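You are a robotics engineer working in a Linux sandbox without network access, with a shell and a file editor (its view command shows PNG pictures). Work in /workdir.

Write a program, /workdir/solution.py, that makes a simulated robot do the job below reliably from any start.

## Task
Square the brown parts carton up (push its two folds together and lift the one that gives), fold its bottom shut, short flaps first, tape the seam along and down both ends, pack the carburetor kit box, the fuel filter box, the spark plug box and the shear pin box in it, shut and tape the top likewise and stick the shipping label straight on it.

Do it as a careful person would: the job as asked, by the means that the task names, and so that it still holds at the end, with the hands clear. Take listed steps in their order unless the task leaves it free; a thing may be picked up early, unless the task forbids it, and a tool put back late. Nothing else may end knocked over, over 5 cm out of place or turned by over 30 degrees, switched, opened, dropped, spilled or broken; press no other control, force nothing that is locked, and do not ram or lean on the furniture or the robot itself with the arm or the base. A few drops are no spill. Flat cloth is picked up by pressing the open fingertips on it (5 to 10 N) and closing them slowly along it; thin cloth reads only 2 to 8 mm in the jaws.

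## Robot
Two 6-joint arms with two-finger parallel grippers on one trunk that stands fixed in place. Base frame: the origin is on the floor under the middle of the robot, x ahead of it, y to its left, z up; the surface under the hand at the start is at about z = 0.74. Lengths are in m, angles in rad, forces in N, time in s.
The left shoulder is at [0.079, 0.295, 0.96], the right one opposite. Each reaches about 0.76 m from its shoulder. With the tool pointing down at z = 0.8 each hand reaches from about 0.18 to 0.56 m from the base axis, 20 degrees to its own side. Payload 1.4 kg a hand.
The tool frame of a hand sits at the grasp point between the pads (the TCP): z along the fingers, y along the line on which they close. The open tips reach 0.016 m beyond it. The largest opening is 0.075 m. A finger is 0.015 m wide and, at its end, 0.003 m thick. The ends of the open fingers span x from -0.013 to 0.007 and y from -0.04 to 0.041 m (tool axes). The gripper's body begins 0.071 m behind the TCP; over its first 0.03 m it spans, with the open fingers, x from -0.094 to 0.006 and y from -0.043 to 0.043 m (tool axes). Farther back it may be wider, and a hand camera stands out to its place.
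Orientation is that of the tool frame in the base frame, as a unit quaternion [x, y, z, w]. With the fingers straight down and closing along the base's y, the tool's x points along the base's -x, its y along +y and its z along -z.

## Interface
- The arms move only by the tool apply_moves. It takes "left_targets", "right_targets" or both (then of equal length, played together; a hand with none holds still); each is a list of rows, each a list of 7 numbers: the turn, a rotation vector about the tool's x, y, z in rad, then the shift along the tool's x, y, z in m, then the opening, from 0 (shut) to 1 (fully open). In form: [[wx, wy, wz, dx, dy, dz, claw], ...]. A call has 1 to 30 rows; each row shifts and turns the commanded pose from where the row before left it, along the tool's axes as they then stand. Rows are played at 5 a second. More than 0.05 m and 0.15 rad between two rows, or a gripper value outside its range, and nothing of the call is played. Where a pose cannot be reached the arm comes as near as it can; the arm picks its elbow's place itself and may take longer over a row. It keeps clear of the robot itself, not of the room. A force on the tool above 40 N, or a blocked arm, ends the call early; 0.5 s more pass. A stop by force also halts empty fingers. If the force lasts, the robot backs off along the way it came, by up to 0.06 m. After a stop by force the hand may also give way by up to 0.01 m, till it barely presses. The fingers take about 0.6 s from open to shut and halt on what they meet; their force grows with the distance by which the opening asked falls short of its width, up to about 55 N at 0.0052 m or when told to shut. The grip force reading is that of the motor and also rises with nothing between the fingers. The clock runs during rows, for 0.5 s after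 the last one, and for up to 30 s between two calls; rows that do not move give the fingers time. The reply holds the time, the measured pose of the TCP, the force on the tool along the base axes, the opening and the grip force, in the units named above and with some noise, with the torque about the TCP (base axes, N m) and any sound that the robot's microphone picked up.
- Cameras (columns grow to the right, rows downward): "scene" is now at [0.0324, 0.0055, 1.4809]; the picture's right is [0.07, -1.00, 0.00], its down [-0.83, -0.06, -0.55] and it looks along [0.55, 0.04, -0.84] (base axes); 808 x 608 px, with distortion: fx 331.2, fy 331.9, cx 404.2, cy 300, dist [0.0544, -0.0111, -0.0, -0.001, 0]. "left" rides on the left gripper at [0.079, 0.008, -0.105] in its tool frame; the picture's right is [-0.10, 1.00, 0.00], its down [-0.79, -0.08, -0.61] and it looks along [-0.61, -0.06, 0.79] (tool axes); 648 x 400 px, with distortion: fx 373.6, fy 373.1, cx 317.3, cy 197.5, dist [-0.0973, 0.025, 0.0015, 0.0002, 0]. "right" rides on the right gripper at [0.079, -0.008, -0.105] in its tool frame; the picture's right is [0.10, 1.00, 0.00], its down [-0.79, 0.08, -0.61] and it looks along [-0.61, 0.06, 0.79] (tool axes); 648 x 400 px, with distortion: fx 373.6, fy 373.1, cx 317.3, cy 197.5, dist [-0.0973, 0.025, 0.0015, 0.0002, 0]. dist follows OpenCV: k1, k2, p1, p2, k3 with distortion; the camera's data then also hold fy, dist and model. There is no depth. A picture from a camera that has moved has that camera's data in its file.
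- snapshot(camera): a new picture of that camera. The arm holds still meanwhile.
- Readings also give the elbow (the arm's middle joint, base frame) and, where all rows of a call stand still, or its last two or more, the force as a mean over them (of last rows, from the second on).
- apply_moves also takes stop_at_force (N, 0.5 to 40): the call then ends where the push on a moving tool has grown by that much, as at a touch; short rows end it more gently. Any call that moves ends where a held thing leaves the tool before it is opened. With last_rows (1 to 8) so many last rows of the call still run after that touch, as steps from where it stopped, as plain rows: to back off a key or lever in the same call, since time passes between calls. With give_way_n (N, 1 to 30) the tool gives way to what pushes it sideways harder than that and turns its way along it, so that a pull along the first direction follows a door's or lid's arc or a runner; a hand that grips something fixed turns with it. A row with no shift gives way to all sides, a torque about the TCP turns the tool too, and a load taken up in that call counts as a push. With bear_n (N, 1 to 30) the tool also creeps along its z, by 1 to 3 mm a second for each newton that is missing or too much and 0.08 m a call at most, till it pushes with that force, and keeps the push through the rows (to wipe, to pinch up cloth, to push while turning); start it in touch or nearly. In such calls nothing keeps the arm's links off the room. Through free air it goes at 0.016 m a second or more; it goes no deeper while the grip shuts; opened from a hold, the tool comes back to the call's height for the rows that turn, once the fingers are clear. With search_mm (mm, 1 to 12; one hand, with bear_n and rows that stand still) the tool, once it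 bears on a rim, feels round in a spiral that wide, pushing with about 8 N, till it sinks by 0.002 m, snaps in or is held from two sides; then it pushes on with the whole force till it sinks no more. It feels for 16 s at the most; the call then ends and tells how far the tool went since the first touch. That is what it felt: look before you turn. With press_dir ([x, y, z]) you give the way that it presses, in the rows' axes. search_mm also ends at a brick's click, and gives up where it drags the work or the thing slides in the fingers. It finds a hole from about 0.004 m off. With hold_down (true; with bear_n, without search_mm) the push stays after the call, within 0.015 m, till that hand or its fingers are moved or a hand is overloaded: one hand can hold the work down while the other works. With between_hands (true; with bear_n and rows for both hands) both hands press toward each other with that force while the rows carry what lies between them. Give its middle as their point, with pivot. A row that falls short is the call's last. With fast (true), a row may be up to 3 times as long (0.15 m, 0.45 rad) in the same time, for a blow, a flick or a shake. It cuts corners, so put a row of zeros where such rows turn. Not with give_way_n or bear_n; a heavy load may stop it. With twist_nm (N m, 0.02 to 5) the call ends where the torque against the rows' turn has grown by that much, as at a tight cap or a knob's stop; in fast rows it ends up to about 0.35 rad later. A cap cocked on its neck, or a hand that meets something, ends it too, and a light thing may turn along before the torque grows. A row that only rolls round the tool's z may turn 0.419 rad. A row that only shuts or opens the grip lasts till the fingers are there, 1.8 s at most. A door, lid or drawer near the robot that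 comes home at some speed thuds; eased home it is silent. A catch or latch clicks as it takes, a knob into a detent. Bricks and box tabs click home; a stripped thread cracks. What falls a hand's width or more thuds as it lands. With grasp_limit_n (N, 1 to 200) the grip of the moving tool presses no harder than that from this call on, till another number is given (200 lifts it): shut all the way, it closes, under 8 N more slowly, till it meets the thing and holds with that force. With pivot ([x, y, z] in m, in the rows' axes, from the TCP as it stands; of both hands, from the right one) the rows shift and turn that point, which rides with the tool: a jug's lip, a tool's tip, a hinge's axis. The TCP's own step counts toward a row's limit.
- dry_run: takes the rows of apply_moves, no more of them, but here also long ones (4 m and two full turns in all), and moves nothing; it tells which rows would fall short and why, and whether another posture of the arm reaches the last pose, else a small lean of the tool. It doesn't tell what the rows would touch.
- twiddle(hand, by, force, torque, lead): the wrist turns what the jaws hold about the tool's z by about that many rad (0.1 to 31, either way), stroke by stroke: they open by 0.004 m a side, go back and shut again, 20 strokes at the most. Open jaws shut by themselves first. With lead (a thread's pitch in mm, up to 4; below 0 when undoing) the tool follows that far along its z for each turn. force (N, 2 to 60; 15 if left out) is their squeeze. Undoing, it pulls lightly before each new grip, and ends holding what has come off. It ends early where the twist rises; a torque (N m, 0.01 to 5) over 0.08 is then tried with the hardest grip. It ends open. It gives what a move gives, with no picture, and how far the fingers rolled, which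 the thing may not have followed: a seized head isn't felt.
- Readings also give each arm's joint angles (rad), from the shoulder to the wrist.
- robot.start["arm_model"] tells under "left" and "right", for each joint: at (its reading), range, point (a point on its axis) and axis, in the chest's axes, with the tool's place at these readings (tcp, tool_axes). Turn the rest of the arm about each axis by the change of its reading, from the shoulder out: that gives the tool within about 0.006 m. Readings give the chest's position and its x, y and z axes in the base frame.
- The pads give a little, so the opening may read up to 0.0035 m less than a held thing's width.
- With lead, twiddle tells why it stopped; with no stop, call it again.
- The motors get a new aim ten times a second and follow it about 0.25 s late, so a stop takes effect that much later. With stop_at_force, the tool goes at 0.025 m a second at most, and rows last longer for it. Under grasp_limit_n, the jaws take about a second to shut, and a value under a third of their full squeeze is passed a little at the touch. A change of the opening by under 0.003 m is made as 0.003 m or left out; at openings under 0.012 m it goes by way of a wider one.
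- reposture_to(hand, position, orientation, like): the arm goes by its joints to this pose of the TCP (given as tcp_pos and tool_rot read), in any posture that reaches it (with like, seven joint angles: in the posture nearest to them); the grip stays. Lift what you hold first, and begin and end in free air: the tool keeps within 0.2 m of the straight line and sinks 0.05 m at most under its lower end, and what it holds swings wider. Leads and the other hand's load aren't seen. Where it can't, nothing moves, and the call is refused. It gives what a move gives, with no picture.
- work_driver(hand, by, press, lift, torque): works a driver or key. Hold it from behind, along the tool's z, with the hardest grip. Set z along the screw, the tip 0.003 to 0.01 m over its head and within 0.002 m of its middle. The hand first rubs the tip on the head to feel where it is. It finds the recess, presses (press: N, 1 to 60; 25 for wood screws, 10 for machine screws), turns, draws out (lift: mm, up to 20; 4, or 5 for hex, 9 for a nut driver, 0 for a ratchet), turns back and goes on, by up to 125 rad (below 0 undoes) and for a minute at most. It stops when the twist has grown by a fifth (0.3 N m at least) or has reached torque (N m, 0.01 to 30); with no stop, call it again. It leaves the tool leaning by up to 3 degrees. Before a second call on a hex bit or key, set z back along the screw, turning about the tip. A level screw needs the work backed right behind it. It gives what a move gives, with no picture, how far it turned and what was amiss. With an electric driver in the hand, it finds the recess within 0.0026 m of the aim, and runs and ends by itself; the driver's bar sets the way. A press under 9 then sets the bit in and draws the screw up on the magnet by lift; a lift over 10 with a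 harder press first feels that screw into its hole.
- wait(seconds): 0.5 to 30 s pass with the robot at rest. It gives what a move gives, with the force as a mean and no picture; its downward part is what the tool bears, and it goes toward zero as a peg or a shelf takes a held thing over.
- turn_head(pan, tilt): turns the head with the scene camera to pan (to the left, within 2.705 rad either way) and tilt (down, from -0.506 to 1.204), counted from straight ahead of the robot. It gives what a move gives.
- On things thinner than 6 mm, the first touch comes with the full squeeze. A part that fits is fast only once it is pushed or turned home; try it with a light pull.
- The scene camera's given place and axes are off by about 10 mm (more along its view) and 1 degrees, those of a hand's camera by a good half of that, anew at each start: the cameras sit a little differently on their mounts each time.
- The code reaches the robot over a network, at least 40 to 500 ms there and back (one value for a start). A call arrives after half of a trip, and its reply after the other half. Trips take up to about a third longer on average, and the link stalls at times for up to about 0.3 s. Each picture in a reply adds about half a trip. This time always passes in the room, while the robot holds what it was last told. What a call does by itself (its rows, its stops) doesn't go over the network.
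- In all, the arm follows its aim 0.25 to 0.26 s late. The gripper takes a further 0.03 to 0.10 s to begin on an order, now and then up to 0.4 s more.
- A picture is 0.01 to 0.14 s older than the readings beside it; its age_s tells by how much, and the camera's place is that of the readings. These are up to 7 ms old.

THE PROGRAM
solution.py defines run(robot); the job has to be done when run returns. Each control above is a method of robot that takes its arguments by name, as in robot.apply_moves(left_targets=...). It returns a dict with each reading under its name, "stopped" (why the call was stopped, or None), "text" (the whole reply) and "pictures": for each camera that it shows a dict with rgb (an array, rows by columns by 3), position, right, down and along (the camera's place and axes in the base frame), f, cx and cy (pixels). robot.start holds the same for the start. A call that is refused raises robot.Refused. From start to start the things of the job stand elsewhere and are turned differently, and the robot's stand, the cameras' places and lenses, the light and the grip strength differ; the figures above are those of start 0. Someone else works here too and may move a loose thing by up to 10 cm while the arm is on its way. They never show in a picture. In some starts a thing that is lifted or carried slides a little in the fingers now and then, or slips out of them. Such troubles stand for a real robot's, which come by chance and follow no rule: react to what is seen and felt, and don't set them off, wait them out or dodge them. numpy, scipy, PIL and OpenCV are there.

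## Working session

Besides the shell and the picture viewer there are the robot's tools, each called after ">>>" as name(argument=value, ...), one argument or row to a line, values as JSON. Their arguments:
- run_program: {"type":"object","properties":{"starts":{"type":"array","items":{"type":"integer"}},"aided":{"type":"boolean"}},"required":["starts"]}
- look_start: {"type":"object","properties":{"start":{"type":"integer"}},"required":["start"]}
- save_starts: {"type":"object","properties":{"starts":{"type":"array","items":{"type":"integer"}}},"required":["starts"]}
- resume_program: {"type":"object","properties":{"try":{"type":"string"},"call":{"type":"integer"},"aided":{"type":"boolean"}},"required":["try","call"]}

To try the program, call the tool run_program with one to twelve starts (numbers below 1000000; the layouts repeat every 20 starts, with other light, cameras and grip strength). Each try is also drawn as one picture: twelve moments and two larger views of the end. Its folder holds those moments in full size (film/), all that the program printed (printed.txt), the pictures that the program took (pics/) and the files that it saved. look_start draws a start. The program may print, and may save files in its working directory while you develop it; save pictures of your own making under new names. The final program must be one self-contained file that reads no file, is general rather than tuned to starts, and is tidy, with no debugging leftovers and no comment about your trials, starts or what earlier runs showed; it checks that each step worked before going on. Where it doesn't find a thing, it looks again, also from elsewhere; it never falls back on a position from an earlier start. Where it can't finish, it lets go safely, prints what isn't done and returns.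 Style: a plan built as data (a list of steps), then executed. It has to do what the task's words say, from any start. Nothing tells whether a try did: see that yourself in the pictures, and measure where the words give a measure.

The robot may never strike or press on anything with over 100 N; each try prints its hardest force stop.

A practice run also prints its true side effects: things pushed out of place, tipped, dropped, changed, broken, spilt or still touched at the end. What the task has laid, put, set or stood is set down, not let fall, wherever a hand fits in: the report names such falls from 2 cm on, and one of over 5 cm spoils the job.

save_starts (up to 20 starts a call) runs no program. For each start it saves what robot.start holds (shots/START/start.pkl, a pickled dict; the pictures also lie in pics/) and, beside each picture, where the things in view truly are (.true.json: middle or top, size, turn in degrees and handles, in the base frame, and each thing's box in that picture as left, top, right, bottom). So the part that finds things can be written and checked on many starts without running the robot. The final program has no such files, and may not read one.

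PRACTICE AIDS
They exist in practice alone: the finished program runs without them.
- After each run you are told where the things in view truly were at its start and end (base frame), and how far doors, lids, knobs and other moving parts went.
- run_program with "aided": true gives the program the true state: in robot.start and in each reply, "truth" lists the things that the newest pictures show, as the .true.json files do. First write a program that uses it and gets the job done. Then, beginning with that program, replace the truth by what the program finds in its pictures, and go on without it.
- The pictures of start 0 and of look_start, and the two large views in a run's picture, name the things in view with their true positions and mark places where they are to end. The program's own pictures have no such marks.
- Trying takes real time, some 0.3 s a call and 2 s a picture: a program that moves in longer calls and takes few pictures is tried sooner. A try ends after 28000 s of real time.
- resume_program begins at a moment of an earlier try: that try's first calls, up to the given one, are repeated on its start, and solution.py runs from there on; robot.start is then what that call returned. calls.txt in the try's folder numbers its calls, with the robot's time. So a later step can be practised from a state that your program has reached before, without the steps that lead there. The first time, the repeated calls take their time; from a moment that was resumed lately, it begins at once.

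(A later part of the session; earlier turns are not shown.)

>>> run_program(
  starts=[4,8,9,11,13,15,16,17,18,19],
  aided=true,
)

```text
start 4: the program ran to its end; ended at 1021 s after 640 calls; force stops 0; side effects: none; picture: runs/081_start4/film.png
truly, at the start (base frame, m): brown parts carton middle [0.486, 0.032, 0.742], turned -103.0 degrees; carburetor kit box middle [0.486, 0.302, 0.757], turned 117.0 degrees; brown parts carton inside top [0.44, 0.043, 0.818], turned -103.0 degrees; fuel filter box middle [0.503, 0.441, 0.761], turned -79.0 degrees; spark plug box middle [0.37, 0.311, 0.753], turned -159.0 degrees; shear pin box middle [0.416, 0.464, 0.755], turned 71.0 degrees; brown parts carton back bottom flap middle [0.363, -0.092, 0.751], turned to 0.0 degrees (shut 90.0, open 0.0); brown parts carton front bottom flap middle [0.397, 0.053, 0.742], turned to 0.0 degrees (shut 90.0, open 0.0); brown parts carton left bottom flap middle [0.408, 0.082, 0.748], turned to 0.0 degrees (shut 90.0, open 0.0); brown parts carton back wall middle [0.452, -0.113, 0.751], turned to 178.0 degrees (shut 90.0, open 0.0); brown parts carton left wall middle [0.493, 0.062, 0.748], turned to 2.0 degrees (shut 90.0, open 0.0); brown parts carton back top flap middle [0.54, -0.134, 0.751], turned to 0.0 degrees (shut 90.0, open 0.0); brown parts carton front top flap middle [0.575, 0.012, 0.742], turned to 0.0 degrees (shut 90.0, open 0.0); brown parts carton left top flap middle [0.578, 0.042, 0.748], turned to 0.0 degrees (shut 90.0, open 0.0); red tape gun middle [0.424, -0.353, 0.769], turned 1.0 degrees
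truly, at the end (base frame, m): brown parts carton middle [0.584, 0.108, 0.795], turned -44.0 degrees; carburetor kit box middle [0.516, 0.109, 0.764], turned 134.0 degrees; fuel filter box middle [0.466, 0.062, 0.768], turned -43.0 degrees; spark plug box middle [0.541, -0.002, 0.76], turned 132.0 degrees; shear pin box middle [0.593, 0.042, 0.762], turned -48.0 degrees; shipping label middle [0.674, -0.242, 0.815], turned -92.0 degrees; red tape gun middle [0.446, -0.405, 0.769], turned -89.0 degrees
truly, parts that move: brown parts carton back bottom flap turns from 90 (shut) to 0 (open) degrees: 0 at the start, -50.5 to 90.3 on the way, 90 at the end; brown parts carton front bottom flap turns from 90 (shut) to 0 (open) degrees: 0 at the start, 0 to 90.3 on the way, 90 at the end; brown parts carton left bottom flap turns from 90 (shut) to 0 (open) degrees: 0 at the start, 0 to 147.9 on the way, 89.7 at the end; brown parts carton back wall turns from 90 (shut) to 0 (open) degrees: 178 at the start, 45 to 178 on the way, 89.3 at the end; brown parts carton left wall turns from 90 (shut) to 0 (open) degrees: 2 at the start, 2 to 135 on the way, 90.7 at the end; brown parts carton back top flap turns from 90 (shut) to 0 (open) degrees: 0 at the start, -0.9 to 22.6 on the way, 8.5 at the end; brown parts carton front top flap turns from 90 (shut) to 0 (open) degrees: 0 at the start, 0 to 27.4 on the way, 11.6 at the end; brown parts carton left top flap turns from 90 (shut) to 0 (open) degrees: 0 at the start, -72.2 to 135.3 on the way, 81.9 at the end

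start 8: the program ran to its end; ended at 1467 s after 926 calls; force stops 0; side effects: none; picture: runs/081_start8/film.png
truly, at the start (base frame, m): brown parts carton middle [0.43, 0.015, 0.742], turned -90.0 degrees; carburetor kit box middle [0.516, 0.378, 0.757], turned -5.0 degrees; brown parts carton inside top [0.383, 0.015, 0.818], turned -90.0 degrees; fuel filter box middle [0.53, 0.284, 0.761], turned -42.0 degrees; spark plug box middle [0.313, 0.286, 0.753], turned 172.0 degrees; shear pin box middle [0.327, 0.404, 0.755], turned -26.0 degrees; shipping label middle [0.6, -0.305, 0.815], turned -90.0 degrees; brown parts carton back bottom flap middle [0.339, -0.135, 0.751], turned to 0.0 degrees (shut 90.0, open 0.0); brown parts carton front bottom flap middle [0.339, 0.015, 0.742], turned to 0.0 degrees (shut 90.0, open 0.0); brown parts carton left bottom flap middle [0.343, 0.045, 0.748], turned to 0.0 degrees (shut 90.0, open 0.0); brown parts carton back wall middle [0.43, -0.135, 0.751], turned to 178.0 degrees (shut 90.0, open 0.0); brown parts carton left wall middle [0.43, 0.045, 0.748], turned to 2.0 degrees (shut 90.0, open 0.0); brown parts carton left top flap middle [0.517, 0.045, 0.748], turned to 0.0 degrees (shut 90.0, open 0.0); brown parts carton back top flap middle [0.521, -0.135, 0.751], turned to 0.0 degrees (shut 90.0, open 0.0); brown parts carton front top flap middle [0.521, 0.015, 0.742], turned to 0.0 degrees (shut 90.0, open 0.0)
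truly, at the end (base frame, m): brown parts carton middle [0.479, 0.04, 0.795], turned -42.0 degrees; carburetor kit box middle [0.424, 0.034, 0.764], turned -39.0 degrees; fuel filter box middle [0.384, -0.012, 0.768], turned -41.0 degrees; spark plug box middle [0.448, -0.074, 0.76], turned 142.0 degrees; shear pin box middle [0.493, -0.027, 0.762], turned -40.0 degrees; shipping label middle [0.6, -0.305, 0.815], turned -90.0 degrees; red tape gun middle [0.435, -0.398, 0.769], turned -78.0 degrees
truly, parts that move: brown parts carton back bottom flap turns from 90 (shut) to 0 (open) degrees: 0 at the start, -75.8 to 90.3 on the way, 90 at the end; brown parts carton front bottom flap turns from 90 (shut) to 0 (open) degrees: 0 at the start, 0 to 90.3 on the way, 90 at the end; brown parts carton left bottom flap turns from 90 (shut) to 0 (open) degrees: 0 at the start, 0 to 148.4 on the way, 89.7 at the end; brown parts carton back wall turns from 90 (shut) to 0 (open) degrees: 178 at the start, 45 to 178 on the way, 92 at the end; brown parts carton left wall turns from 90 (shut) to 0 (open) degrees: 2 at the start, 2 to 135 on the way, 88 at the end; brown parts carton left top flap turns from 90 (shut) to 0 (open) degrees: 0 at the start, -76.8 to 135.5 on the way, 90 at the end; brown parts carton back top flap turns from 90 (shut) to 0 (open) degrees: 0 at the start, -1.4 to 90.3 on the way, 90.2 at the end; brown parts carton front top flap turns from 90 (shut) to 0 (open) degrees: 0 at the start, 0 to 90.3 on the way, 90.3 at the end

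start 9: the program ran to its end; ended at 882 s after 483 calls; force stops 0; side effects: none; picture: runs/081_start9/film.png
truly, at the start (base frame, m): brown parts carton middle [0.348, -0.061, 0.742], turned -62.0 degrees; carburetor kit box middle [0.454, 0.253, 0.757], turned -48.0 degrees; brown parts carton inside top [0.307, -0.084, 0.818], turned -62.0 degrees; fuel filter box middle [0.443, 0.149, 0.761], turned -173.0 degrees; spark plug box middle [0.263, 0.163, 0.753], turned -167.0 degrees; shear pin box middle [0.296, 0.345, 0.755], turned 51.0 degrees; shipping label middle [0.609, -0.359, 0.815], turned -93.0 degrees; brown parts carton left bottom flap middle [0.257, -0.076, 0.748], turned to 0.0 degrees (shut 90.0, open 0.0); brown parts carton front bottom flap middle [0.268, -0.105, 0.742], turned to 0.0 degrees (shut 90.0, open 0.0); brown parts carton left wall middle [0.334, -0.035, 0.748], turned to 2.0 degrees (shut 90.0, open 0.0); brown parts carton back bottom flap middle [0.339, -0.237, 0.751], turned to 0.0 degrees (shut 90.0, open 0.0); brown parts carton back wall middle [0.42, -0.193, 0.751], turned to 178.0 degrees (shut 90.0, open 0.0); brown parts carton left top flap middle [0.411, 0.007, 0.748], turned to 0.0 degrees (shut 90.0, open 0.0); brown parts carton front top flap middle [0.429, -0.018, 0.742], turned to 0.0 degrees (shut 90.0, open 0.0); brown parts carton back top flap middle [0.5, -0.15, 0.751], turned to 0.0 degrees (shut 90.0, open 0.0); label feeder middle [0.635, -0.36, 0.777], turned -93.0 degrees
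truly, at the end (base frame, m): carburetor kit box middle [0.497, 0.224, 0.757], turned -1.0 degrees; shipping label middle [0.609, -0.359, 0.815], turned -93.0 degrees; red tape gun middle [0.432, -0.48, 0.769], turned -93.0 degrees
truly, parts that move: brown parts carton left bottom flap turns from 90 (shut) to 0 (open) degrees: 0 at the start, 0 to 149.3 on the way, 89.8 at the end; brown parts carton front bottom flap turns from 90 (shut) to 0 (open) degrees: 0 at the start, -3.2 to 90.3 on the way, 87.9 at the end; brown parts carton left wall turns from 90 (shut) to 0 (open) degrees: 2 at the start, 2 to 135 on the way, 87.5 at the end; brown parts carton back bottom flap turns from 90 (shut) to 0 (open) degrees: 0 at the start, -73.6 to 90.3 on the way, 90.1 at the end; brown parts carton back wall turns from 90 (shut) to 0 (open) degrees: 178 at the start, 45 to 178 on the way, 92.5 at the end; brown parts carton left top flap turns from 90 (shut) to 0 (open) degrees: 0 at the start, -44.8 to 4.3 on the way, -23.2 at the end; brown parts carton front top flap turns from 90 (shut) to 0 (open) degrees: 0 at the start, 0 to 5.4 on the way, 1.5 at the end; brown parts carton back top flap turns from 90 (shut) to 0 (open) degrees: 0 at the start, -2.2 to 3.8 on the way, 1.5 at the end

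start 11: the program ran to its end; ended at 1256 s after 766 calls; force stops 0; side effects: none; picture: runs/081_start11/film.png
truly, at the start (base frame, m): brown parts carton middle [0.373, -0.058, 0.742], turned -119.0 degrees; carburetor kit box middle [0.488, 0.278, 0.757], turned 83.0 degrees; brown parts carton inside top [0.332, -0.035, 0.818], turned -119.0 degrees; fuel filter box middle [0.453, 0.157, 0.761], turned -93.0 degrees; spark plug box middle [0.355, 0.337, 0.753], turned -129.0 degrees; shear pin box middle [0.375, 0.135, 0.755], turned 122.0 degrees; shipping label middle [0.595, -0.313, 0.815], turned -100.0 degrees; brown parts carton back wall middle [0.301, -0.189, 0.751], turned to 178.0 degrees (shut 90.0, open 0.0); brown parts carton back bottom flap middle [0.221, -0.145, 0.751], turned to 0.0 degrees (shut 90.0, open 0.0); brown parts carton back top flap middle [0.38, -0.233, 0.751], turned to 0.0 degrees (shut 90.0, open 0.0); brown parts carton left wall middle [0.388, -0.032, 0.748], turned to 2.0 degrees (shut 90.0, open 0.0); brown parts carton front bottom flap middle [0.294, -0.014, 0.742], turned to 0.0 degrees (shut 90.0, open 0.0); brown parts carton left bottom flap middle [0.312, 0.011, 0.748], turned to 0.0 degrees (shut 90.0, open 0.0); brown parts carton front top flap middle [0.453, -0.102, 0.742], turned to 0.0 degrees (shut 90.0, open 0.0); brown parts carton left top flap middle [0.464, -0.074, 0.748], turned to 0.0 degrees (shut 90.0, open 0.0); red tape gun middle [0.379, -0.37, 0.769], turned 2.0 degrees
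truly, at the end (base frame, m): brown parts carton middle [0.43, 0.118, 0.795], turned 10.0 degrees; carburetor kit box middle [0.405, 0.067, 0.764], turned 13.0 degrees; fuel filter box middle [0.404, -0.002, 0.768], turned -170.0 degrees; spark plug box middle [0.506, 0.018, 0.76], turned -168.0 degrees; shear pin box middle [0.496, 0.087, 0.762], turned -166.0 degrees; red tape gun middle [0.37, -0.358, 0.769], turned 1.0 degrees
truly, parts that move: brown parts carton back wall turns from 90 (shut) to 0 (open) degrees: 178 at the start, 45 to 178 on the way, 92.6 at the end; brown parts carton back bottom flap turns from 90 (shut) to 0 (open) degrees: 0 at the start, -81.2 to 90.3 on the way, 90 at the end; brown parts carton back top flap turns from 90 (shut) to 0 (open) degrees: 0 at the start, -0.5 to 90.3 on the way, 90.2 at the end; brown parts carton left wall turns from 90 (shut) to 0 (open) degrees: 2 at the start, 2 to 135 on the way, 87.4 at the end; brown parts carton front bottom flap turns from 90 (shut) to 0 (open) degrees: 0 at the start, 0 to 90.3 on the way, 90 at the end; brown parts carton left bottom flap turns from 90 (shut) to 0 (open) degrees: 0 at the start, 0 to 149.3 on the way, 89.7 at the end; brown parts carton front top flap turns from 90 (shut) to 0 (open) degrees: 0 at the start, 0 to 90.3 on the way, 90.2 at the end; brown parts carton left top flap turns from 90 (shut) to 0 (open) degrees: 0 at the start, -77.5 to 135.3 on the way, 89.9 at the end

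start 13: the program ran to its end; ended at 1545 s after 752 calls; force stops 0; side effects: none; picture: runs/081_start13/film.png
truly, at the start (base frame, m): brown parts carton middle [0.38, 0.065, 0.742], turned -90.0 degrees; carburetor kit box middle [0.384, 0.374, 0.757], turned -177.0 degrees; brown parts carton inside top [0.333, 0.065, 0.818], turned -90.0 degrees; fuel filter box middle [0.339, 0.259, 0.761], turned -61.0 degrees; spark plug box middle [0.286, 0.465, 0.753], turned 158.0 degrees; shear pin box middle [0.547, 0.32, 0.755], turned -17.0 degrees; shipping label middle [0.55, -0.255, 0.815], turned -90.0 degrees; brown parts carton front bottom flap middle [0.289, 0.065, 0.742], turned to 0.0 degrees (shut 90.0, open 0.0); brown parts carton left bottom flap middle [0.293, 0.095, 0.748], turned to 0.0 degrees (shut 90.0, open 0.0); brown parts carton back bottom flap middle [0.289, -0.085, 0.751], turned to 0.0 degrees (shut 90.0, open 0.0); brown parts carton left wall middle [0.38, 0.095, 0.748], turned to 2.0 degrees (shut 90.0, open 0.0); brown parts carton back wall middle [0.38, -0.085, 0.751], turned to 178.0 degrees (shut 90.0, open 0.0); brown parts carton left top flap middle [0.467, 0.095, 0.748], turned to 0.0 degrees (shut 90.0, open 0.0); brown parts carton front top flap middle [0.471, 0.065, 0.742], turned to 0.0 degrees (shut 90.0, open 0.0); brown parts carton back top flap middle [0.471, -0.085, 0.751], turned to 0.0 degrees (shut 90.0, open 0.0)
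truly, at the end (base frame, m): brown parts carton middle [0.431, 0.12, 0.795], turned 9.0 degrees; carburetor kit box middle [0.395, 0.073, 0.764], turned -170.0 degrees; fuel filter box middle [0.402, 0.006, 0.768], turned 12.0 degrees; spark plug box middle [0.496, 0.022, 0.76], turned -170.0 degrees; shear pin box middle [0.492, 0.092, 0.762], turned 11.0 degrees; red tape gun middle [0.387, -0.378, 0.769], turned 2.0 degrees
truly, parts that move: brown parts carton front bottom flap turns from 90 (shut) to 0 (open) degrees: 0 at the start, -2.8 to 90.3 on the way, 90 at the end; brown parts carton left bottom flap turns from 90 (shut) to 0 (open) degrees: 0 at the start, 0 to 149.3 on the way, 89.7 at the end; brown parts carton back bottom flap turns from 90 (shut) to 0 (open) degrees: 0 at the start, -83.1 to 90.3 on the way, 90 at the end; brown parts carton left wall turns from 90 (shut) to 0 (open) degrees: 2 at the start, 2 to 135 on the way, 87.7 at the end; brown parts carton back wall turns from 90 (shut) to 0 (open) degrees: 178 at the start, 45 to 178 on the way, 92.3 at the end; brown parts carton left top flap turns from 90 (shut) to 0 (open) degrees: 0 at the start, -72.4 to 135.3 on the way, 89.9 at the end; brown parts carton front top flap turns from 90 (shut) to 0 (open) degrees: 0 at the start, 0 to 90.3 on the way, 90.2 at the end; brown parts carton back top flap turns from 90 (shut) to 0 (open) degrees: 0 at the start, -0.7 to 90.3 on the way, 90.2 at the end

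start 15: the program ran to its end; ended at 300 s after 189 calls; force stops 0; side effects: none; picture: runs/081_start15/film.png
truly, at the start (base frame, m): brown parts carton middle [0.458, 0.03, 0.742], turned -116.0 degrees; carburetor kit box middle [0.443, 0.468, 0.757], turned -20.0 degrees; brown parts carton inside top [0.416, 0.051, 0.818], turned -116.0 degrees; fuel filter box middle [0.617, 0.147, 0.761], turned 27.0 degrees; spark plug box middle [0.519, 0.317, 0.753], turned 148.0 degrees; shear pin box middle [0.373, 0.285, 0.755], turned 50.0 degrees; shipping label middle [0.598, -0.238, 0.815], turned -91.0 degrees; brown parts carton back bottom flap middle [0.31, -0.063, 0.751], turned to 0.0 degrees (shut 90.0, open 0.0); brown parts carton back wall middle [0.391, -0.104, 0.751], turned to 178.0 degrees (shut 90.0, open 0.0); brown parts carton front bottom flap middle [0.377, 0.071, 0.742], turned to 0.0 degrees (shut 90.0, open 0.0); brown parts carton left bottom flap middle [0.393, 0.096, 0.748], turned to 0.0 degrees (shut 90.0, open 0.0); brown parts carton back top flap middle [0.473, -0.145, 0.751], turned to 0.0 degrees (shut 90.0, open 0.0); brown parts carton left wall middle [0.472, 0.057, 0.748], turned to 2.0 degrees (shut 90.0, open 0.0); brown parts carton front top flap middle [0.54, -0.011, 0.742], turned to 0.0 degrees (shut 90.0, open 0.0); brown parts carton left top flap middle [0.55, 0.018, 0.748], turned to 0.0 degrees (shut 90.0, open 0.0); label feeder middle [0.624, -0.238, 0.777], turned -91.0 degrees
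truly, at the end (base frame, m): fuel filter box middle [0.29, 0.489, 0.761], turned -28.0 degrees; spark plug box middle [0.519, 0.317, 0.753], turned 148.0 degrees; shipping label middle [0.598, -0.238, 0.815], turned -91.0 degrees; red tape gun middle [0.437, -0.426, 0.769], turned -19.0 degrees
truly, parts that move: brown parts carton back bottom flap turns from 90 (shut) to 0 (open) degrees: 0 at the start, -11.1 to 0.5 on the way, -0.7 at the end; brown parts carton back wall turns from 90 (shut) to 0 (open) degrees: 178 at the start, 178 to 178 on the way, 178 at the end; brown parts carton front bottom flap turns from 90 (shut) to 0 (open) degrees: 0 at the start, 0 to 0.2 on the way, 0.2 at the end; brown parts carton left bottom flap turns from 90 (shut) to 0 (open) degrees: 0 at the start, 0 to 0.2 on the way, 0.2 at the end; brown parts carton back top flap turns from 90 (shut) to 0 (open) degrees: 0 at the start, -0.6 to 0 on the way, -0.5 at the end; brown parts carton left wall turns from 90 (shut) to 0 (open) degrees: 2 at the start, 2 to 2 on the way, 2 at the end; brown parts carton front top flap turns from 90 (shut) to 0 (open) degrees: 0 at the start, 0 to 1.2 on the way, 1.1 at the end; brown parts carton left top flap turns from 90 (shut) to 0 (open) degrees: 0 at the start, -0.8 to 0 on the way, -0.7 at the end

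start 16: the program ran to its end; ended at 1295 s after 731 calls; force stops 3, the hardest at 43 N; side effects: none; picture: runs/081_start16/film.png
truly, at the start (base frame, m): brown parts carton middle [0.33, 0.015, 0.742], turned -90.0 degrees; carburetor kit box middle [0.411, 0.402, 0.757], turned -75.0 degrees; brown parts carton inside top [0.283, 0.015, 0.818], turned -90.0 degrees; fuel filter box middle [0.4, 0.277, 0.761], turned -153.0 degrees; spark plug box middle [0.368, 0.169, 0.753], turned 2.0 degrees; shear pin box middle [0.245, 0.395, 0.755], turned 153.0 degrees; shipping label middle [0.5, -0.305, 0.815], turned -90.0 degrees; brown parts carton back bottom flap middle [0.239, -0.135, 0.751], turned to 0.0 degrees (shut 90.0, open 0.0); brown parts carton front bottom flap middle [0.239, 0.015, 0.742], turned to 0.0 degrees (shut 90.0, open 0.0); brown parts carton back wall middle [0.33, -0.135, 0.751], turned to 178.0 degrees (shut 90.0, open 0.0); brown parts carton left bottom flap middle [0.243, 0.045, 0.748], turned to 0.0 degrees (shut 90.0, open 0.0); brown parts carton left wall middle [0.33, 0.045, 0.748], turned to 2.0 degrees (shut 90.0, open 0.0); brown parts carton back top flap middle [0.421, -0.135, 0.751], turned to 0.0 degrees (shut 90.0, open 0.0); brown parts carton front top flap middle [0.421, 0.015, 0.742], turned to 0.0 degrees (shut 90.0, open 0.0); brown parts carton left top flap middle [0.417, 0.045, 0.748], turned to 0.0 degrees (shut 90.0, open 0.0); label feeder middle [0.526, -0.305, 0.777], turned -90.0 degrees
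truly, at the end (base frame, m): brown parts carton middle [0.477, 0.034, 0.795], turned -37.0 degrees; carburetor kit box middle [0.419, 0.025, 0.764], turned -35.0 degrees; fuel filter box middle [0.374, -0.025, 0.768], turned 144.0 degrees; spark plug box middle [0.454, -0.087, 0.76], turned -39.0 degrees; shear pin box middle [0.495, -0.032, 0.762], turned 142.0 degrees; shipping label middle [0.5, -0.305, 0.815], turned -90.0 degrees; red tape gun middle [0.543, -0.473, 0.789], turned 92.0 degrees; label feeder middle [0.526, -0.305, 0.777], turned -90.0 degrees
truly, parts that move: brown parts carton back bottom flap turns from 90 (shut) to 0 (open) degrees: 0 at the start, -82.6 to 90.3 on the way, 90 at the end; brown parts carton front bottom flap turns from 90 (shut) to 0 (open) degrees: 0 at the start, 0 to 90.3 on the way, 90 at the end; brown parts carton back wall turns from 90 (shut) to 0 (open) degrees: 178 at the start, 45 to 178 on the way, 92.2 at the end; brown parts carton left bottom flap turns from 90 (shut) to 0 (open) degrees: 0 at the start, 0 to 147 on the way, 89.7 at the end; brown parts carton left wall turns from 90 (shut) to 0 (open) degrees: 2 at the start, 2 to 135 on the way, 87.8 at the end; brown parts carton back top flap turns from 90 (shut) to 0 (open) degrees: 0 at the start, -0.9 to 90.3 on the way, 42.4 at the end; brown parts carton front top flap turns from 90 (shut) to 0 (open) degrees: 0 at the start, 0 to 90.3 on the way, 53.2 at the end; brown parts carton left top flap turns from 90 (shut) to 0 (open) degrees: 0 at the start, -75 to 135.4 on the way, 88.7 at the end

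start 17: the program ran to its end; ended at 859 s after 466 calls; force stops 0; side effects: none; picture: runs/081_start17/film.png
truly, at the start (base frame, m): brown parts carton middle [0.295, 0.029, 0.742], turned -66.0 degrees; carburetor kit box middle [0.51, 0.436, 0.757], turned -66.0 degrees; brown parts carton inside top [0.252, 0.01, 0.818], turned -66.0 degrees; fuel filter box middle [0.42, 0.282, 0.761], turned 158.0 degrees; spark plug box middle [0.259, 0.451, 0.753], turned -143.0 degrees; shear pin box middle [0.262, 0.249, 0.755], turned 65.0 degrees; shipping label middle [0.501, -0.236, 0.815], turned -96.0 degrees; brown parts carton left wall middle [0.282, 0.056, 0.748], turned to 2.0 degrees (shut 90.0, open 0.0); brown parts carton left bottom flap middle [0.203, 0.02, 0.748], turned to 0.0 degrees (shut 90.0, open 0.0); brown parts carton front bottom flap middle [0.212, -0.009, 0.742], turned to 0.0 degrees (shut 90.0, open 0.0); brown parts carton back wall middle [0.357, -0.108, 0.751], turned to 178.0 degrees (shut 90.0, open 0.0); brown parts carton back bottom flap middle [0.273, -0.145, 0.751], turned to 0.0 degrees (shut 90.0, open 0.0); brown parts carton left top flap middle [0.362, 0.093, 0.748], turned to 0.0 degrees (shut 90.0, open 0.0); brown parts carton front top flap middle [0.378, 0.067, 0.742], turned to 0.0 degrees (shut 90.0, open 0.0); brown parts carton back top flap middle [0.44, -0.07, 0.751], turned to 0.0 degrees (shut 90.0, open 0.0); label feeder middle [0.527, -0.238, 0.777], turned -96.0 degrees
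truly, at the end (base frame, m): carburetor kit box middle [0.51, 0.436, 0.757], turned -66.0 degrees; fuel filter box middle [0.42, 0.282, 0.761], turned 158.0 degrees; spark plug box middle [0.259, 0.451, 0.753], turned -143.0 degrees; shear pin box middle [0.371, 0.387, 0.755], turned 28.0 degrees; shipping label middle [0.501, -0.236, 0.815], turned -96.0 degrees; red tape gun middle [0.396, -0.477, 0.769], turned -100.0 degrees
truly, parts that move: brown parts carton left wall turns from 90 (shut) to 0 (open) degrees: 2 at the start, 2 to 135 on the way, 87.4 at the end; brown parts carton left bottom flap turns from 90 (shut) to 0 (open) degrees: 0 at the start, 0 to 148.8 on the way, 90.1 at the end; brown parts carton front bottom flap turns from 90 (shut) to 0 (open) degrees: 0 at the start, 0 to 90.3 on the way, 90.3 at the end; brown parts carton back wall turns from 90 (shut) to 0 (open) degrees: 178 at the start, 45 to 178 on the way, 92.6 at the end; brown parts carton back bottom flap turns from 90 (shut) to 0 (open) degrees: 0 at the start, -72.2 to 90.3 on the way, 90.3 at the end; brown parts carton left top flap turns from 90 (shut) to 0 (open) degrees: 0 at the start, -0.2 to 0 on the way, -0.2 at the end; brown parts carton front top flap turns from 90 (shut) to 0 (open) degrees: 0 at the start, -1.6 to 3.1 on the way, 0.2 at the end; brown parts carton back top flap turns from 90 (shut) to 0 (open) degrees: 0 at the start, -1 to 2 on the way, 1.3 at the end

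start 18: the program ran to its end; ended at 1307 s after 809 calls; force stops 0; side effects: none; picture: runs/081_start18/film.png
truly, at the start (base frame, m): brown parts carton middle [0.42, 0.105, 0.742], turned -67.0 degrees; carburetor kit box middle [0.447, 0.335, 0.757], turned -79.0 degrees; brown parts carton inside top [0.376, 0.086, 0.818], turned -67.0 degrees; fuel filter box middle [0.6, 0.307, 0.761], turned 14.0 degrees; spark plug box middle [0.323, 0.305, 0.753], turned -12.0 degrees; shear pin box middle [0.336, 0.403, 0.755], turned -5.0 degrees; shipping label middle [0.698, -0.182, 0.815], turned -110.0 degrees; brown parts carton front bottom flap middle [0.336, 0.069, 0.742], turned to 0.0 degrees (shut 90.0, open 0.0); brown parts carton left bottom flap middle [0.327, 0.098, 0.748], turned to 0.0 degrees (shut 90.0, open 0.0); brown parts carton back bottom flap middle [0.394, -0.069, 0.751], turned to 0.0 degrees (shut 90.0, open 0.0); brown parts carton left wall middle [0.408, 0.132, 0.748], turned to 2.0 degrees (shut 90.0, open 0.0); brown parts carton back wall middle [0.478, -0.033, 0.751], turned to 178.0 degrees (shut 90.0, open 0.0); brown parts carton left top flap middle [0.489, 0.166, 0.748], turned to 0.0 degrees (shut 90.0, open 0.0); brown parts carton front top flap middle [0.504, 0.14, 0.742], turned to 0.0 degrees (shut 90.0, open 0.0); brown parts carton back top flap middle [0.562, 0.002, 0.751], turned to 0.0 degrees (shut 90.0, open 0.0); red tape gun middle [0.437, -0.354, 0.769], turned -23.0 degrees
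truly, at the end (base frame, m): brown parts carton middle [0.448, 0.03, 0.795], turned -44.0 degrees; carburetor kit box middle [0.389, 0.025, 0.764], turned -44.0 degrees; fuel filter box middle [0.339, -0.024, 0.768], turned -46.0 degrees; spark plug box middle [0.41, -0.085, 0.76], turned -45.0 degrees; shear pin box middle [0.458, -0.038, 0.762], turned -44.0 degrees; shipping label middle [0.698, -0.182, 0.815], turned -110.0 degrees; red tape gun middle [0.446, -0.418, 0.769], turned -105.0 degrees
truly, parts that move: brown parts carton front bottom flap turns from 90 (shut) to 0 (open) degrees: 0 at the start, 0 to 90.3 on the way, 90 at the end; brown parts carton left bottom flap turns from 90 (shut) to 0 (open) degrees: 0 at the start, 0 to 148.2 on the way, 89.7 at the end; brown parts carton back bottom flap turns from 90 (shut) to 0 (open) degrees: 0 at the start, -86.1 to 90.3 on the way, 90 at the end; brown parts carton left wall turns from 90 (shut) to 0 (open) degrees: 2 at the start, 2 to 135 on the way, 88.4 at the end; brown parts carton back wall turns from 90 (shut) to 0 (open) degrees: 178 at the start, 45 to 178 on the way, 91.6 at the end; brown parts carton left top flap turns from 90 (shut) to 0 (open) degrees: 0 at the start, -70 to 135.3 on the way, 90 at the end; brown parts carton front top flap turns from 90 (shut) to 0 (open) degrees: 0 at the start, 0 to 90.3 on the way, 90.3 at the end; brown parts carton back top flap turns from 90 (shut) to 0 (open) degrees: 0 at the start, -0.9 to 90.3 on the way, 90.2 at the end

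start 19: the program ran to its end; ended at 1433 s after 813 calls; force stops 0; side effects: none; picture: runs/081_start19/film.png
truly, at the start (base frame, m): brown parts carton middle [0.365, 0.019, 0.742], turned -112.0 degrees; carburetor kit box middle [0.542, 0.295, 0.757], turned -149.0 degrees; brown parts carton inside top [0.322, 0.036, 0.818], turned -112.0 degrees; fuel filter box middle [0.574, 0.125, 0.761], turned 122.0 degrees; spark plug box middle [0.4, 0.248, 0.753], turned 15.0 degrees; shear pin box middle [0.31, 0.384, 0.755], turned -123.0 degrees; shipping label middle [0.589, -0.34, 0.815], turned -80.0 degrees; brown parts carton back bottom flap middle [0.225, -0.086, 0.751], turned to 0.0 degrees (shut 90.0, open 0.0); brown parts carton back wall middle [0.309, -0.121, 0.751], turned to 178.0 degrees (shut 90.0, open 0.0); brown parts carton front bottom flap middle [0.281, 0.053, 0.742], turned to 0.0 degrees (shut 90.0, open 0.0); brown parts carton left bottom flap middle [0.295, 0.079, 0.748], turned to 0.0 degrees (shut 90.0, open 0.0); brown parts carton left wall middle [0.377, 0.046, 0.748], turned to 2.0 degrees (shut 90.0, open 0.0); brown parts carton back top flap middle [0.394, -0.155, 0.751], turned to 0.0 degrees (shut 90.0, open 0.0); brown parts carton front top flap middle [0.45, -0.016, 0.742], turned to 0.0 degrees (shut 90.0, open 0.0); brown parts carton left top flap middle [0.458, 0.014, 0.748], turned to 0.0 degrees (shut 90.0, open 0.0); red tape gun middle [0.365, -0.438, 0.769], turned 2.0 degrees
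truly, at the end (base frame, m): brown parts carton middle [0.436, 0.115, 0.795], turned 8.0 degrees; carburetor kit box middle [0.397, 0.07, 0.764], turned -170.0 degrees; fuel filter box middle [0.4, -0.002, 0.768], turned -171.0 degrees; spark plug box middle [0.506, 0.015, 0.76], turned 8.0 degrees; shear pin box middle [0.493, 0.085, 0.762], turned -169.0 degrees; red tape gun middle [0.363, -0.425, 0.769], turned 3.0 degrees
truly, parts that move: brown parts carton back bottom flap turns from 90 (shut) to 0 (open) degrees: 0 at the start, -74.2 to 90.3 on the way, 90 at the end; brown parts carton back wall turns from 90 (shut) to 0 (open) degrees: 178 at the start, 45 to 178 on the way, 92.5 at the end; brown parts carton front bottom flap turns from 90 (shut) to 0 (open) degrees: 0 at the start, 0 to 90.3 on the way, 90 at the end; brown parts carton left bottom flap turns from 90 (shut) to 0 (open) degrees: 0 at the start, 0 to 149.2 on the way, 89.7 at the end; brown parts carton left wall turns from 90 (shut) to 0 (open) degrees: 2 at the start, 2 to 135 on the way, 87.5 at the end; brown parts carton back top flap turns from 90 (shut) to 0 (open) degrees: 0 at the start, -1.3 to 90.3 on the way, 90.2 at the end; brown parts carton front top flap turns from 90 (shut) to 0 (open) degrees: 0 at the start, -1.5 to 90.3 on the way, 90.2 at the end; brown parts carton left top flap turns from 90 (shut) to 0 (open) degrees: 0 at the start, -76.5 to 135.5 on the way, 89.9 at the end
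```

```bash
cd /workdir; dev/st 081 90; for s in 4 8 9 11 13 15 16 17 18 19; do echo -n "$s: "; awk '/^==/{k=$2} /GAP/{for(i=3;i<=NF;i++){match($i,/-?[0-9]+$/);n=k $2 substr($i,1,RSTART-1);v=substr($i,RSTART)+0;if(!(n in m)||v<m[n])m[n]=v}} END{for(n in m) if(m[n]<4) printf "%s:%d ",n,m[n]}' runs/081_start$s/log.txt; echo; done
```

```text
081_start4 #359 17 'the carburetor kit box is not where it was') @see_box:1988<grip_box:2007<pack:2087
    #539 22 'a long flap is not creased') @fold_long_flaps:1609
    #587 22 'a long flap is not creased') @fold_long_flaps:1609
    #635 22 'a long flap is not creased') @fold_long_flaps:1609
    END FAIL 22 t 1021 real 1162
081_start8 #226 10 'the tape does not take on the far end') @far_end:1776<tape:1827
    #268 10 'the tape does not take on the far end') @far_end:1776<tape:1827
    #618 22 'the long flap catches on the short ones') @fold_long_flaps:1597
    #658 22 'the long flap catches on the short ones') @fold_long_flaps:1597
    #777 24 'the right hand falls short of its goal') @roll:1741<near_end:1803<tape:1831
    #844 24 'the right hand falls short of its goal') @roll:1741<near_end:1803<tape:1831
    #913 24 'the right hand falls short of its goal') @roll:1741<near_end:1803<tape:1831
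    END FAIL 24 t 1467 real 1876
081_start9 #453 17 'the carburetor kit box is not where it was') @see_box:1988<grip_box:2007<pack:2087
    #465 17 'the carburetor kit box is not where it was') @see_box:1988<grip_box:2007<pack:2087
    #477 17 'the carburetor kit box is not where it was') @see_box:1988<grip_box:2007<pack:2087
    END FAIL 17 t 882 real 927
081_start11 END done t 1256 real 1419
081_start13 #689 29 'the label is not in the fingers') @see_label_grip:2200<lay_label:2218
    END done t 1545 real 1680
081_start15 #135 2 'the right hand falls short of its goal') @raise_flap:1380
    #157 2 'the right hand falls short of its goal') @raise_flap:1380
    #180 2 'the right hand falls short of its goal') @raise_flap:1380
    END FAIL 2 t 300 real 303
081_start16 #410 16 'the near flap does not stay out of the way') @spread_short_flaps:2076
    #432 16 'the near flap does not stay out of the way') @spread_short_flaps:2076
    #551 20 'the shear pin box is not where it was') @see_box:1988<grip_box:2007<move_box:2050<pack:2085
    #673 24 'the tape does not take on the far end') @far_end:1776<tape:1827
    While letting go: a move ended early (stopped in row 19 (right hand): the force on 
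    #695 23 'the tape gun is not to be seen') @find:1179<grip_gun:1649<take_gun:1820
    #711 23 '(stopped in row 1 (right hand): the force on the tool passed its limit at 40 N (the re @set_grip:636<grip_gun:1654<take_gun:1820
    #724 23 '(stopped in row 1 (right hand): the force on the tool passed its limit at 40 N (the re @set_grip:636<grip_gun:1654<take_gun:1820
    END FAIL 23 t 1295 real 1442
081_start17 #77 1 '(stopped in row 6 (left hand): the held thing left the tool; the commanded pose is now  @travel:655<travel:1149<put_box:2018<move_box:2052
    #320 11 'the tape does not run all along the seam and down the end') @put_gun:1845
    #390 11 'the tape does not run all along the seam and down the end') @put_gun:1845
    #461 11 'the tape does not run all along the seam and down the end') @put_gun:1845
    END FAIL 11 t 859 real 1046
081_start18 #669 25 'the tape does not run all along the seam and down the end') @put_gun:1845
    #737 25 'the tape does not run all along the seam and down the end') @put_gun:1845
    #804 25 'the tape does not run all along the seam and down the end') @put_gun:1845
    END FAIL 25 t 1307 real 1550
081_start19 #137 2 'the right hand falls short of its goal') @raise_flap:1380
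    #160 2 'the right hand falls short of its goal') @raise_flap:1380
    END done t 1433 real 1566
4: 
8: 24lLR:-14 24rLR:-14 
9: 
11: 28rgun:-3 
13: 
15: 2lLR:0 2rLR:-3 
16: 24rlabel:0 
17: 10lLR:0 10rLR:0 
18: 
19: 28rgun:-2 2lLR:-2 2rLR:-4 
```

```bash
cd /workdir; grep -h "^    box " runs/081_start{4,9,11,13,16,18}/log.txt | awk '{print $2,$3,$4,$5,$6,$7}' | paste - - | head -50; cat dev/lg
```

```text
[5,5,0] -727m (92 100) ([-6,2] 0)	[0,0,0] 0m None ([16,-35] -1) 
[4,4,0] 530m (93 100) ([-6,2] 1)	[-1,4,0] -1.0 (95 55) ([-7,6] 0)
[6,7,0] -4m (90 100) ([-5,2] -1)	[0,5,0] -501m (94 69) ([-5,8] -1)
[2,2,0] -618m (95 100) ([-7,0] 0)	[-1,-1,0] 371m (93 100) ([-8,0] 0)
[2,5,0] 1.4 (93 100) ([-7,-1] 1)	[0,-2,0] -27m (91 100) ([-7,-2] 1)
[12,3,0] -341m (95 100) ([11,3] 0)	[-1,1,0] -3m (99 84) ([10,4] 0)
[11,2,0] -376m (100 100) ([13,4] 0)	[0,0,0] 199m (98 98) ([13,4] 0)
[13,0,0] -1.4 (97 100) ([12,2] 0)	[-1,0,0] -13m (98 93) ([11,2] 0)
[12,0,0] -1.5 (99 100) ([12,1] -1)	[57,-74,0] -604m (98 79) ([12,1] 0)
[13,-1,0] -1.7 (98 100) ([12,1] 0)	[0,0,0] 0m None ([12,1] 0) 
[12,0,0] -1.4 (94 100) ([10,1] 0)	[0,0,0] 0m None ([10,1] 0) 
[5,5,0] 362m (90 100) ([-1,-1] -1)	[-2,-6,0] -1.6 (92 89) ([-3,-7] -2)
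[4,3,0] -216m (89 100) ([-3,0] 0)	[1,2,0] -145m (88 100) ([-2,1] 0)
[1,4,0] -539m (93 100) ([-4,2] -1)	[0,2,0] 767m (90 100) ([-4,4] 0)
[-3,13,0] -1.3 (94 88) ([-8,5] -1)	[1,0,0] 1.1 (93 44) ([-8,6] 0)
[3,11,0] -3.9 (93 100) ([0,3] -1)	[-5,0,0] -329m (95 51) ([-5,3] -1)
[0,5,0] -1.1 (96 94) ([-4,-2] -1)	[2,2,0] 391m (92 100) ([-2,0] -1)
[-1,7,0] -3.2 (94 99) ([-5,-1] -2)	[1,4,0] 1.7 (90 100) ([-4,3] 0)
[2,0,0] 263m (93 100) ([-5,4] 2)	[-3,4,0] 55m (93 97) ([-7,8] 2)
[-5,3,0] -1.0 (96 92) ([-13,6] 0)	[0,1,0] -155m (96 42) ([-13,7] 0)
[-5,9,0] 253m (94 92) ([-15,12] 0)	[1,1,0] -166m (94 57) ([-14,12] 0)
[-5,5,0] -527m (99 81) ([-12,6] 1)	[1,1,0] 729m (95 100) ([-11,6] 2)
[-6,5,0] -1.7 (95 82) ([-15,11] 0)	[4,1,0] 1.1 (89 100) ([-11,12] 1)
[2,4,0] -1.3 (94 100) ([0,-10] -2)	[0,2,0] -58m (93 100) ([0,-9] -2)
[1,3,0] -1.2 (97 100) ([-3,-9] -1)	[1,1,0] 430m (93 100) ([-2,-8] -1)
[2,10,0] -271m (97 96) ([3,-7] -1)	[0,0,0] -413m (96 53) ([3,-7] -2)
[1,9,0] -4.1 (94 100) ([6,-8] -2)	[-2,-1,0] -565m (97 64) ([4,-9] -2)
[-2,10,0] -1.4 (98 94) ([1,-10] -2)	[2,0,0] 1.4 (93 100) ([3,-10] -1)
[2,8,0] -1.0 (97 100) ([4,-6] -2)	[96,-12,0] -1.3 (97 60) ([1,-6] 0)
[-1,9,0] 168m (98 94) ([0,-7] -1)	[3,0,0] 837m (95 100) ([2,-7] 0)
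[2,7,0] -1.2 (96 87) ([-9,14] 1)	[1,-1,0] -496m (95 41) ([-8,13] 1)
[-8,-3,0] -5.2 (94 59) ([-22,7] -1)	[-4,1,0] -1.6 (90 67) ([-26,7] -3)
[-4,6,0] -1.5 (94 92) ([-16,12] 1)	[1,0,0] -200m (94 59) ([-15,13] 1)
[-1,-1,0] -1.1 (92 100) ([-10,6] 1)	[-4,1,0] -263m (97 91) ([-14,6] 1)
[-4,-2,0] 490m (98 78) ([-14,4] 1)	[2,0,0] 72m (94 100) ([-12,4] 1)
[-2,2,0] -1.5 (97 100) ([-12,7] 0)	[0,0,0] 274m (95 100) ([-12,7] 0)
[-4,4,0] -1.2 (99 80) ([-15,9] 1)	[2,1,0] 805m (94 100) ([-14,10] 1)
#!/usr/bin/env python3
"""lg RUN[_startS] [from-step] [to-step] [width] : compact log; state only when it changes"""
import sys,glob,re
run=sys.argv[1]; a=int(sys.argv[2]) if len(sys.argv)>2 else 0; b=int(sys.argv[3]) if len(sys.argv)>3 else 99; W=int(sys.argv[4]) if len(sys.argv)>4 else 170
for d in sorted(glob.glob(f'/workdir/runs/{run}' if '_' in run else f'/workdir/runs/{run}_*'),key=lambda s:int(s.rsplit('start')[1])):
    print('###',d.split('/')[-1]); k=0; last={}; out=[]
    for l in open(d+'/log.txt'):
        l=l.rstrip()
        if l.startswith('== '): k=int(l.split()[1])
        st=''
        if '|' in l and not l.startswith('    '):
            l,_,c=l.rpartition('|'); cur={re.match(r'[A-Za-z]+',t).group():t for t in c.split()}
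            if 'C' in cur and len(cur)>=len(last)-2-9*(k<5 or len(cur)>3): st=' '.join([t for n,t in cur.items() if last.get(n)!=t]+[n+'0' for n in last if n not in cur]); last=cur
        if not(a<=k<=b) and not l.startswith(('END','FAIL','  @','TROUBLE')): continue
        l=' '.join(l.split(' ')) if l.startswith('    ') else ' '.join(l.split())
        m=re.search(r'L \S+ \S+ o\d+ (?=R)',l)
        if m:
            if m.group()==globals().get('pl'): l=l.replace(pl,'')
            pl=m.group()
        if l.startswith('    ') and out: out[-1]+=' >'+l.strip(); continue
        if re.match(r'#\d+ (wait|turn_head)$',l) and not st: continue
        out.append(l+(' | '+st if st else ''))
    print('\n'.join(x[:W] for x in out))
```

```bash
cd /workdir; grep -n -B14 "TROUBLE" runs/081_start9/log.txt | cut -c1-120 | head -16; dev/lg 081_start15 2 3 170 | tail -n +1 | sed -n 1,45p
```

```text
663-#445 L 261,501,1031 e0,0,1 o75   | C[406,-44,798]y-33t92 bbf90 fbf88 lbf90 ltf-23 lw88 rbf90 rtf-2
664-#446 R 261,-503,1024 e1,-3,-6 o75   | C[446,22,800]y-33t92
665-#447 look scene | C[446,22,800]y-33t92
666-    carton [409,-43] -33.2 1.3 [-23.3,0.7,5.7,-3.6] 99 (err [3,1] 0 true -23,-2,2,2)
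667-#448 look scene | C[446,22,800]y-33t92
668-    find carburetor kit box ([440,299,740] 856m 93 100)
669-#449 L 421,299,841 e-5,0,4 o75   | C[446,22,800]y-33t92 bbf90 fbf88 lbf90 ltf-23 lw88 rbf90
670-#450 wait   | C[446,22,800]y-33t92 bbf90 fbf88 lbf90 ltf-23 lw88 rbf90
671-#451 look left | C[446,22,800]y-33t92 bbf90 fbf88 lbf90 ltf-23 lw88 rbf90
672-    box [12,0,0] -1.5 (99 100) ([12,1] -1)
673-#452 L 492,299,804 e1,0,7 o75   | C[446,22,800]y-33t92 bbf90 fbf88 lbf90 ltf-23 lw88 rbf90
674-#453 look left | C[446,22,800]y-33t92 bbf90 fbf88 lbf90 ltf-23 lw88 rbf90
675-    box [57,-74,0] -604m (98 79) ([12,1] 0)
676-  print: Trying to pack the carburetor kit box: the carburetor kit box is not where it was.
677:TROUBLE 17 Trouble('the carburetor kit box is not where it was')
--
### 081_start15
== 2 raise a flap of the flat carton (call 108, t 159)
#109 look scene >find flat carton ([426,-57,740] -27.7 97 100) >ease -27m >drag [455,-15,740] -20.0 653m 902m
#110 L 465,18,795 e0,0,3 o1
#111 R 388,-131,797 e2,1,5 o0
#112 look scene >confirm flat carton ([1,1,0] -180m 99 71)
#113 L 462,19,750 e11,-9,25 o1 R 386,-132,751 e12,8,16 o0
#114 L 466,27,749 e4,-31,24 o1 R 390,-126,751 e-12,-13,11 o0
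#115 L 477,46,749 e4,-31,24 o1 R 406,-111,751 e-12,-14,12 o0
#116 L 485,64,748 e6,-29,23 o1 R 424,-95,750 e-12,-13,14 o0
#117 L 485,64,748 e7,-29,23 o1 R 424,-95,750 e-13,-13,14 o0
#118 L 481,66,787 e-5,2,-10 o1 R 421,-97,791 e-3,-2,-9 o0
#119 L 263,503,1029 e3,3,-1 o74
#120 R 262,-500,1029 e2,-1,-1 o75
#121 look scene >find flat carton ([455,-19,740] -22.2 96 100) >ease 320m
#122 L 454,-53,795 e-2,3,3 o0
#123 R 315,-40,801 e1,2,4 o75 >GAP r LR4
#124 look scene >confirm flat carton ([-2,-4,0] -298m 101 33)
#125 L 451,-55,755 e22,-42,73 o0 R 313,-40,759 e7,8,12 o75 >GAP l LR4 >GAP r LR4
#126 L 451,-55,755 e39,-46,68 o0 >GAP l LR4
#127 R 312,-43,758 e-1,0,-4 o75 >GAP r LR6 >miss [2,0,4]
#128 R 316,-47,759 e-3,-2,-6 o75 >GAP r LR4 >miss [3,2,4]
#129 R 324,-49,761 e-2,-2,-5 o75 >GAP r LR0 >miss [1,2,1]
#130 R 331,-50,764 e-3,-2,-4 o75 >GAP r LR-3 >miss [0,0,-1]
#131 R 336,-54,764 e-4,-3,-3 o75 >GAP r LR-1 >miss [2,2,-1]
#132 R 336,-54,763 e-11,-2,-3 o75 >GAP r LR-1 >miss [9,-1,-1]
#133 R 336,-55,761 e-18,8,-7 o75 >GAP r LR1 >edge 2m -1m 3m >flap 0m 75m 7
#134 L 452,-54,754 e44,-45,65 o0 R 338,-56,777 e-29,1,-27 o75 >GAP l LR1 >GAP r LR1 >flap 11.5 75m 7
#135 L 453,-54,756 e48,-44,62 o0 R 337,-56,775 e-37,6,-42 o75 right hand out of reach, approached as far as the arm can: row 1 (row 1: the arm would meet the other arm; s
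print: Trying to raise a flap of the flat carton: the right hand falls short of its goal.
TROUBLE 2 Trouble('the right hand falls short of its goal')
@ play:603 < move:630 < raise_flap:1380 < carry_out:2335
#136 look scene
#137 L 449,-50,824 e-3,3,-11 o0
#138 reposture_to
#139 R 357,-67,861 e-2,-3,-8 o75
#140 reposture_to
#141 L 264,503,1031 e4,2,1 o75
#142 R 260,-501,1025 e1,-1,-4 o75
== 2 raise a flap of the flat carton (call 143, t 224)
#144 look scene >find flat carton ([472,-23,740] -18.8 96 100) >ease 346m
#145 L 478,-60,802 e3,2,9 o0
#146 R 333,-55,801 e1,1,4 o75
#147 look scene >confirm flat carton ([-1,-3,0] -73m 101 36)
#148 L 472,-58,755 e25,-40,78 o0 R 333,-54,759 e10,7,12 o75
```

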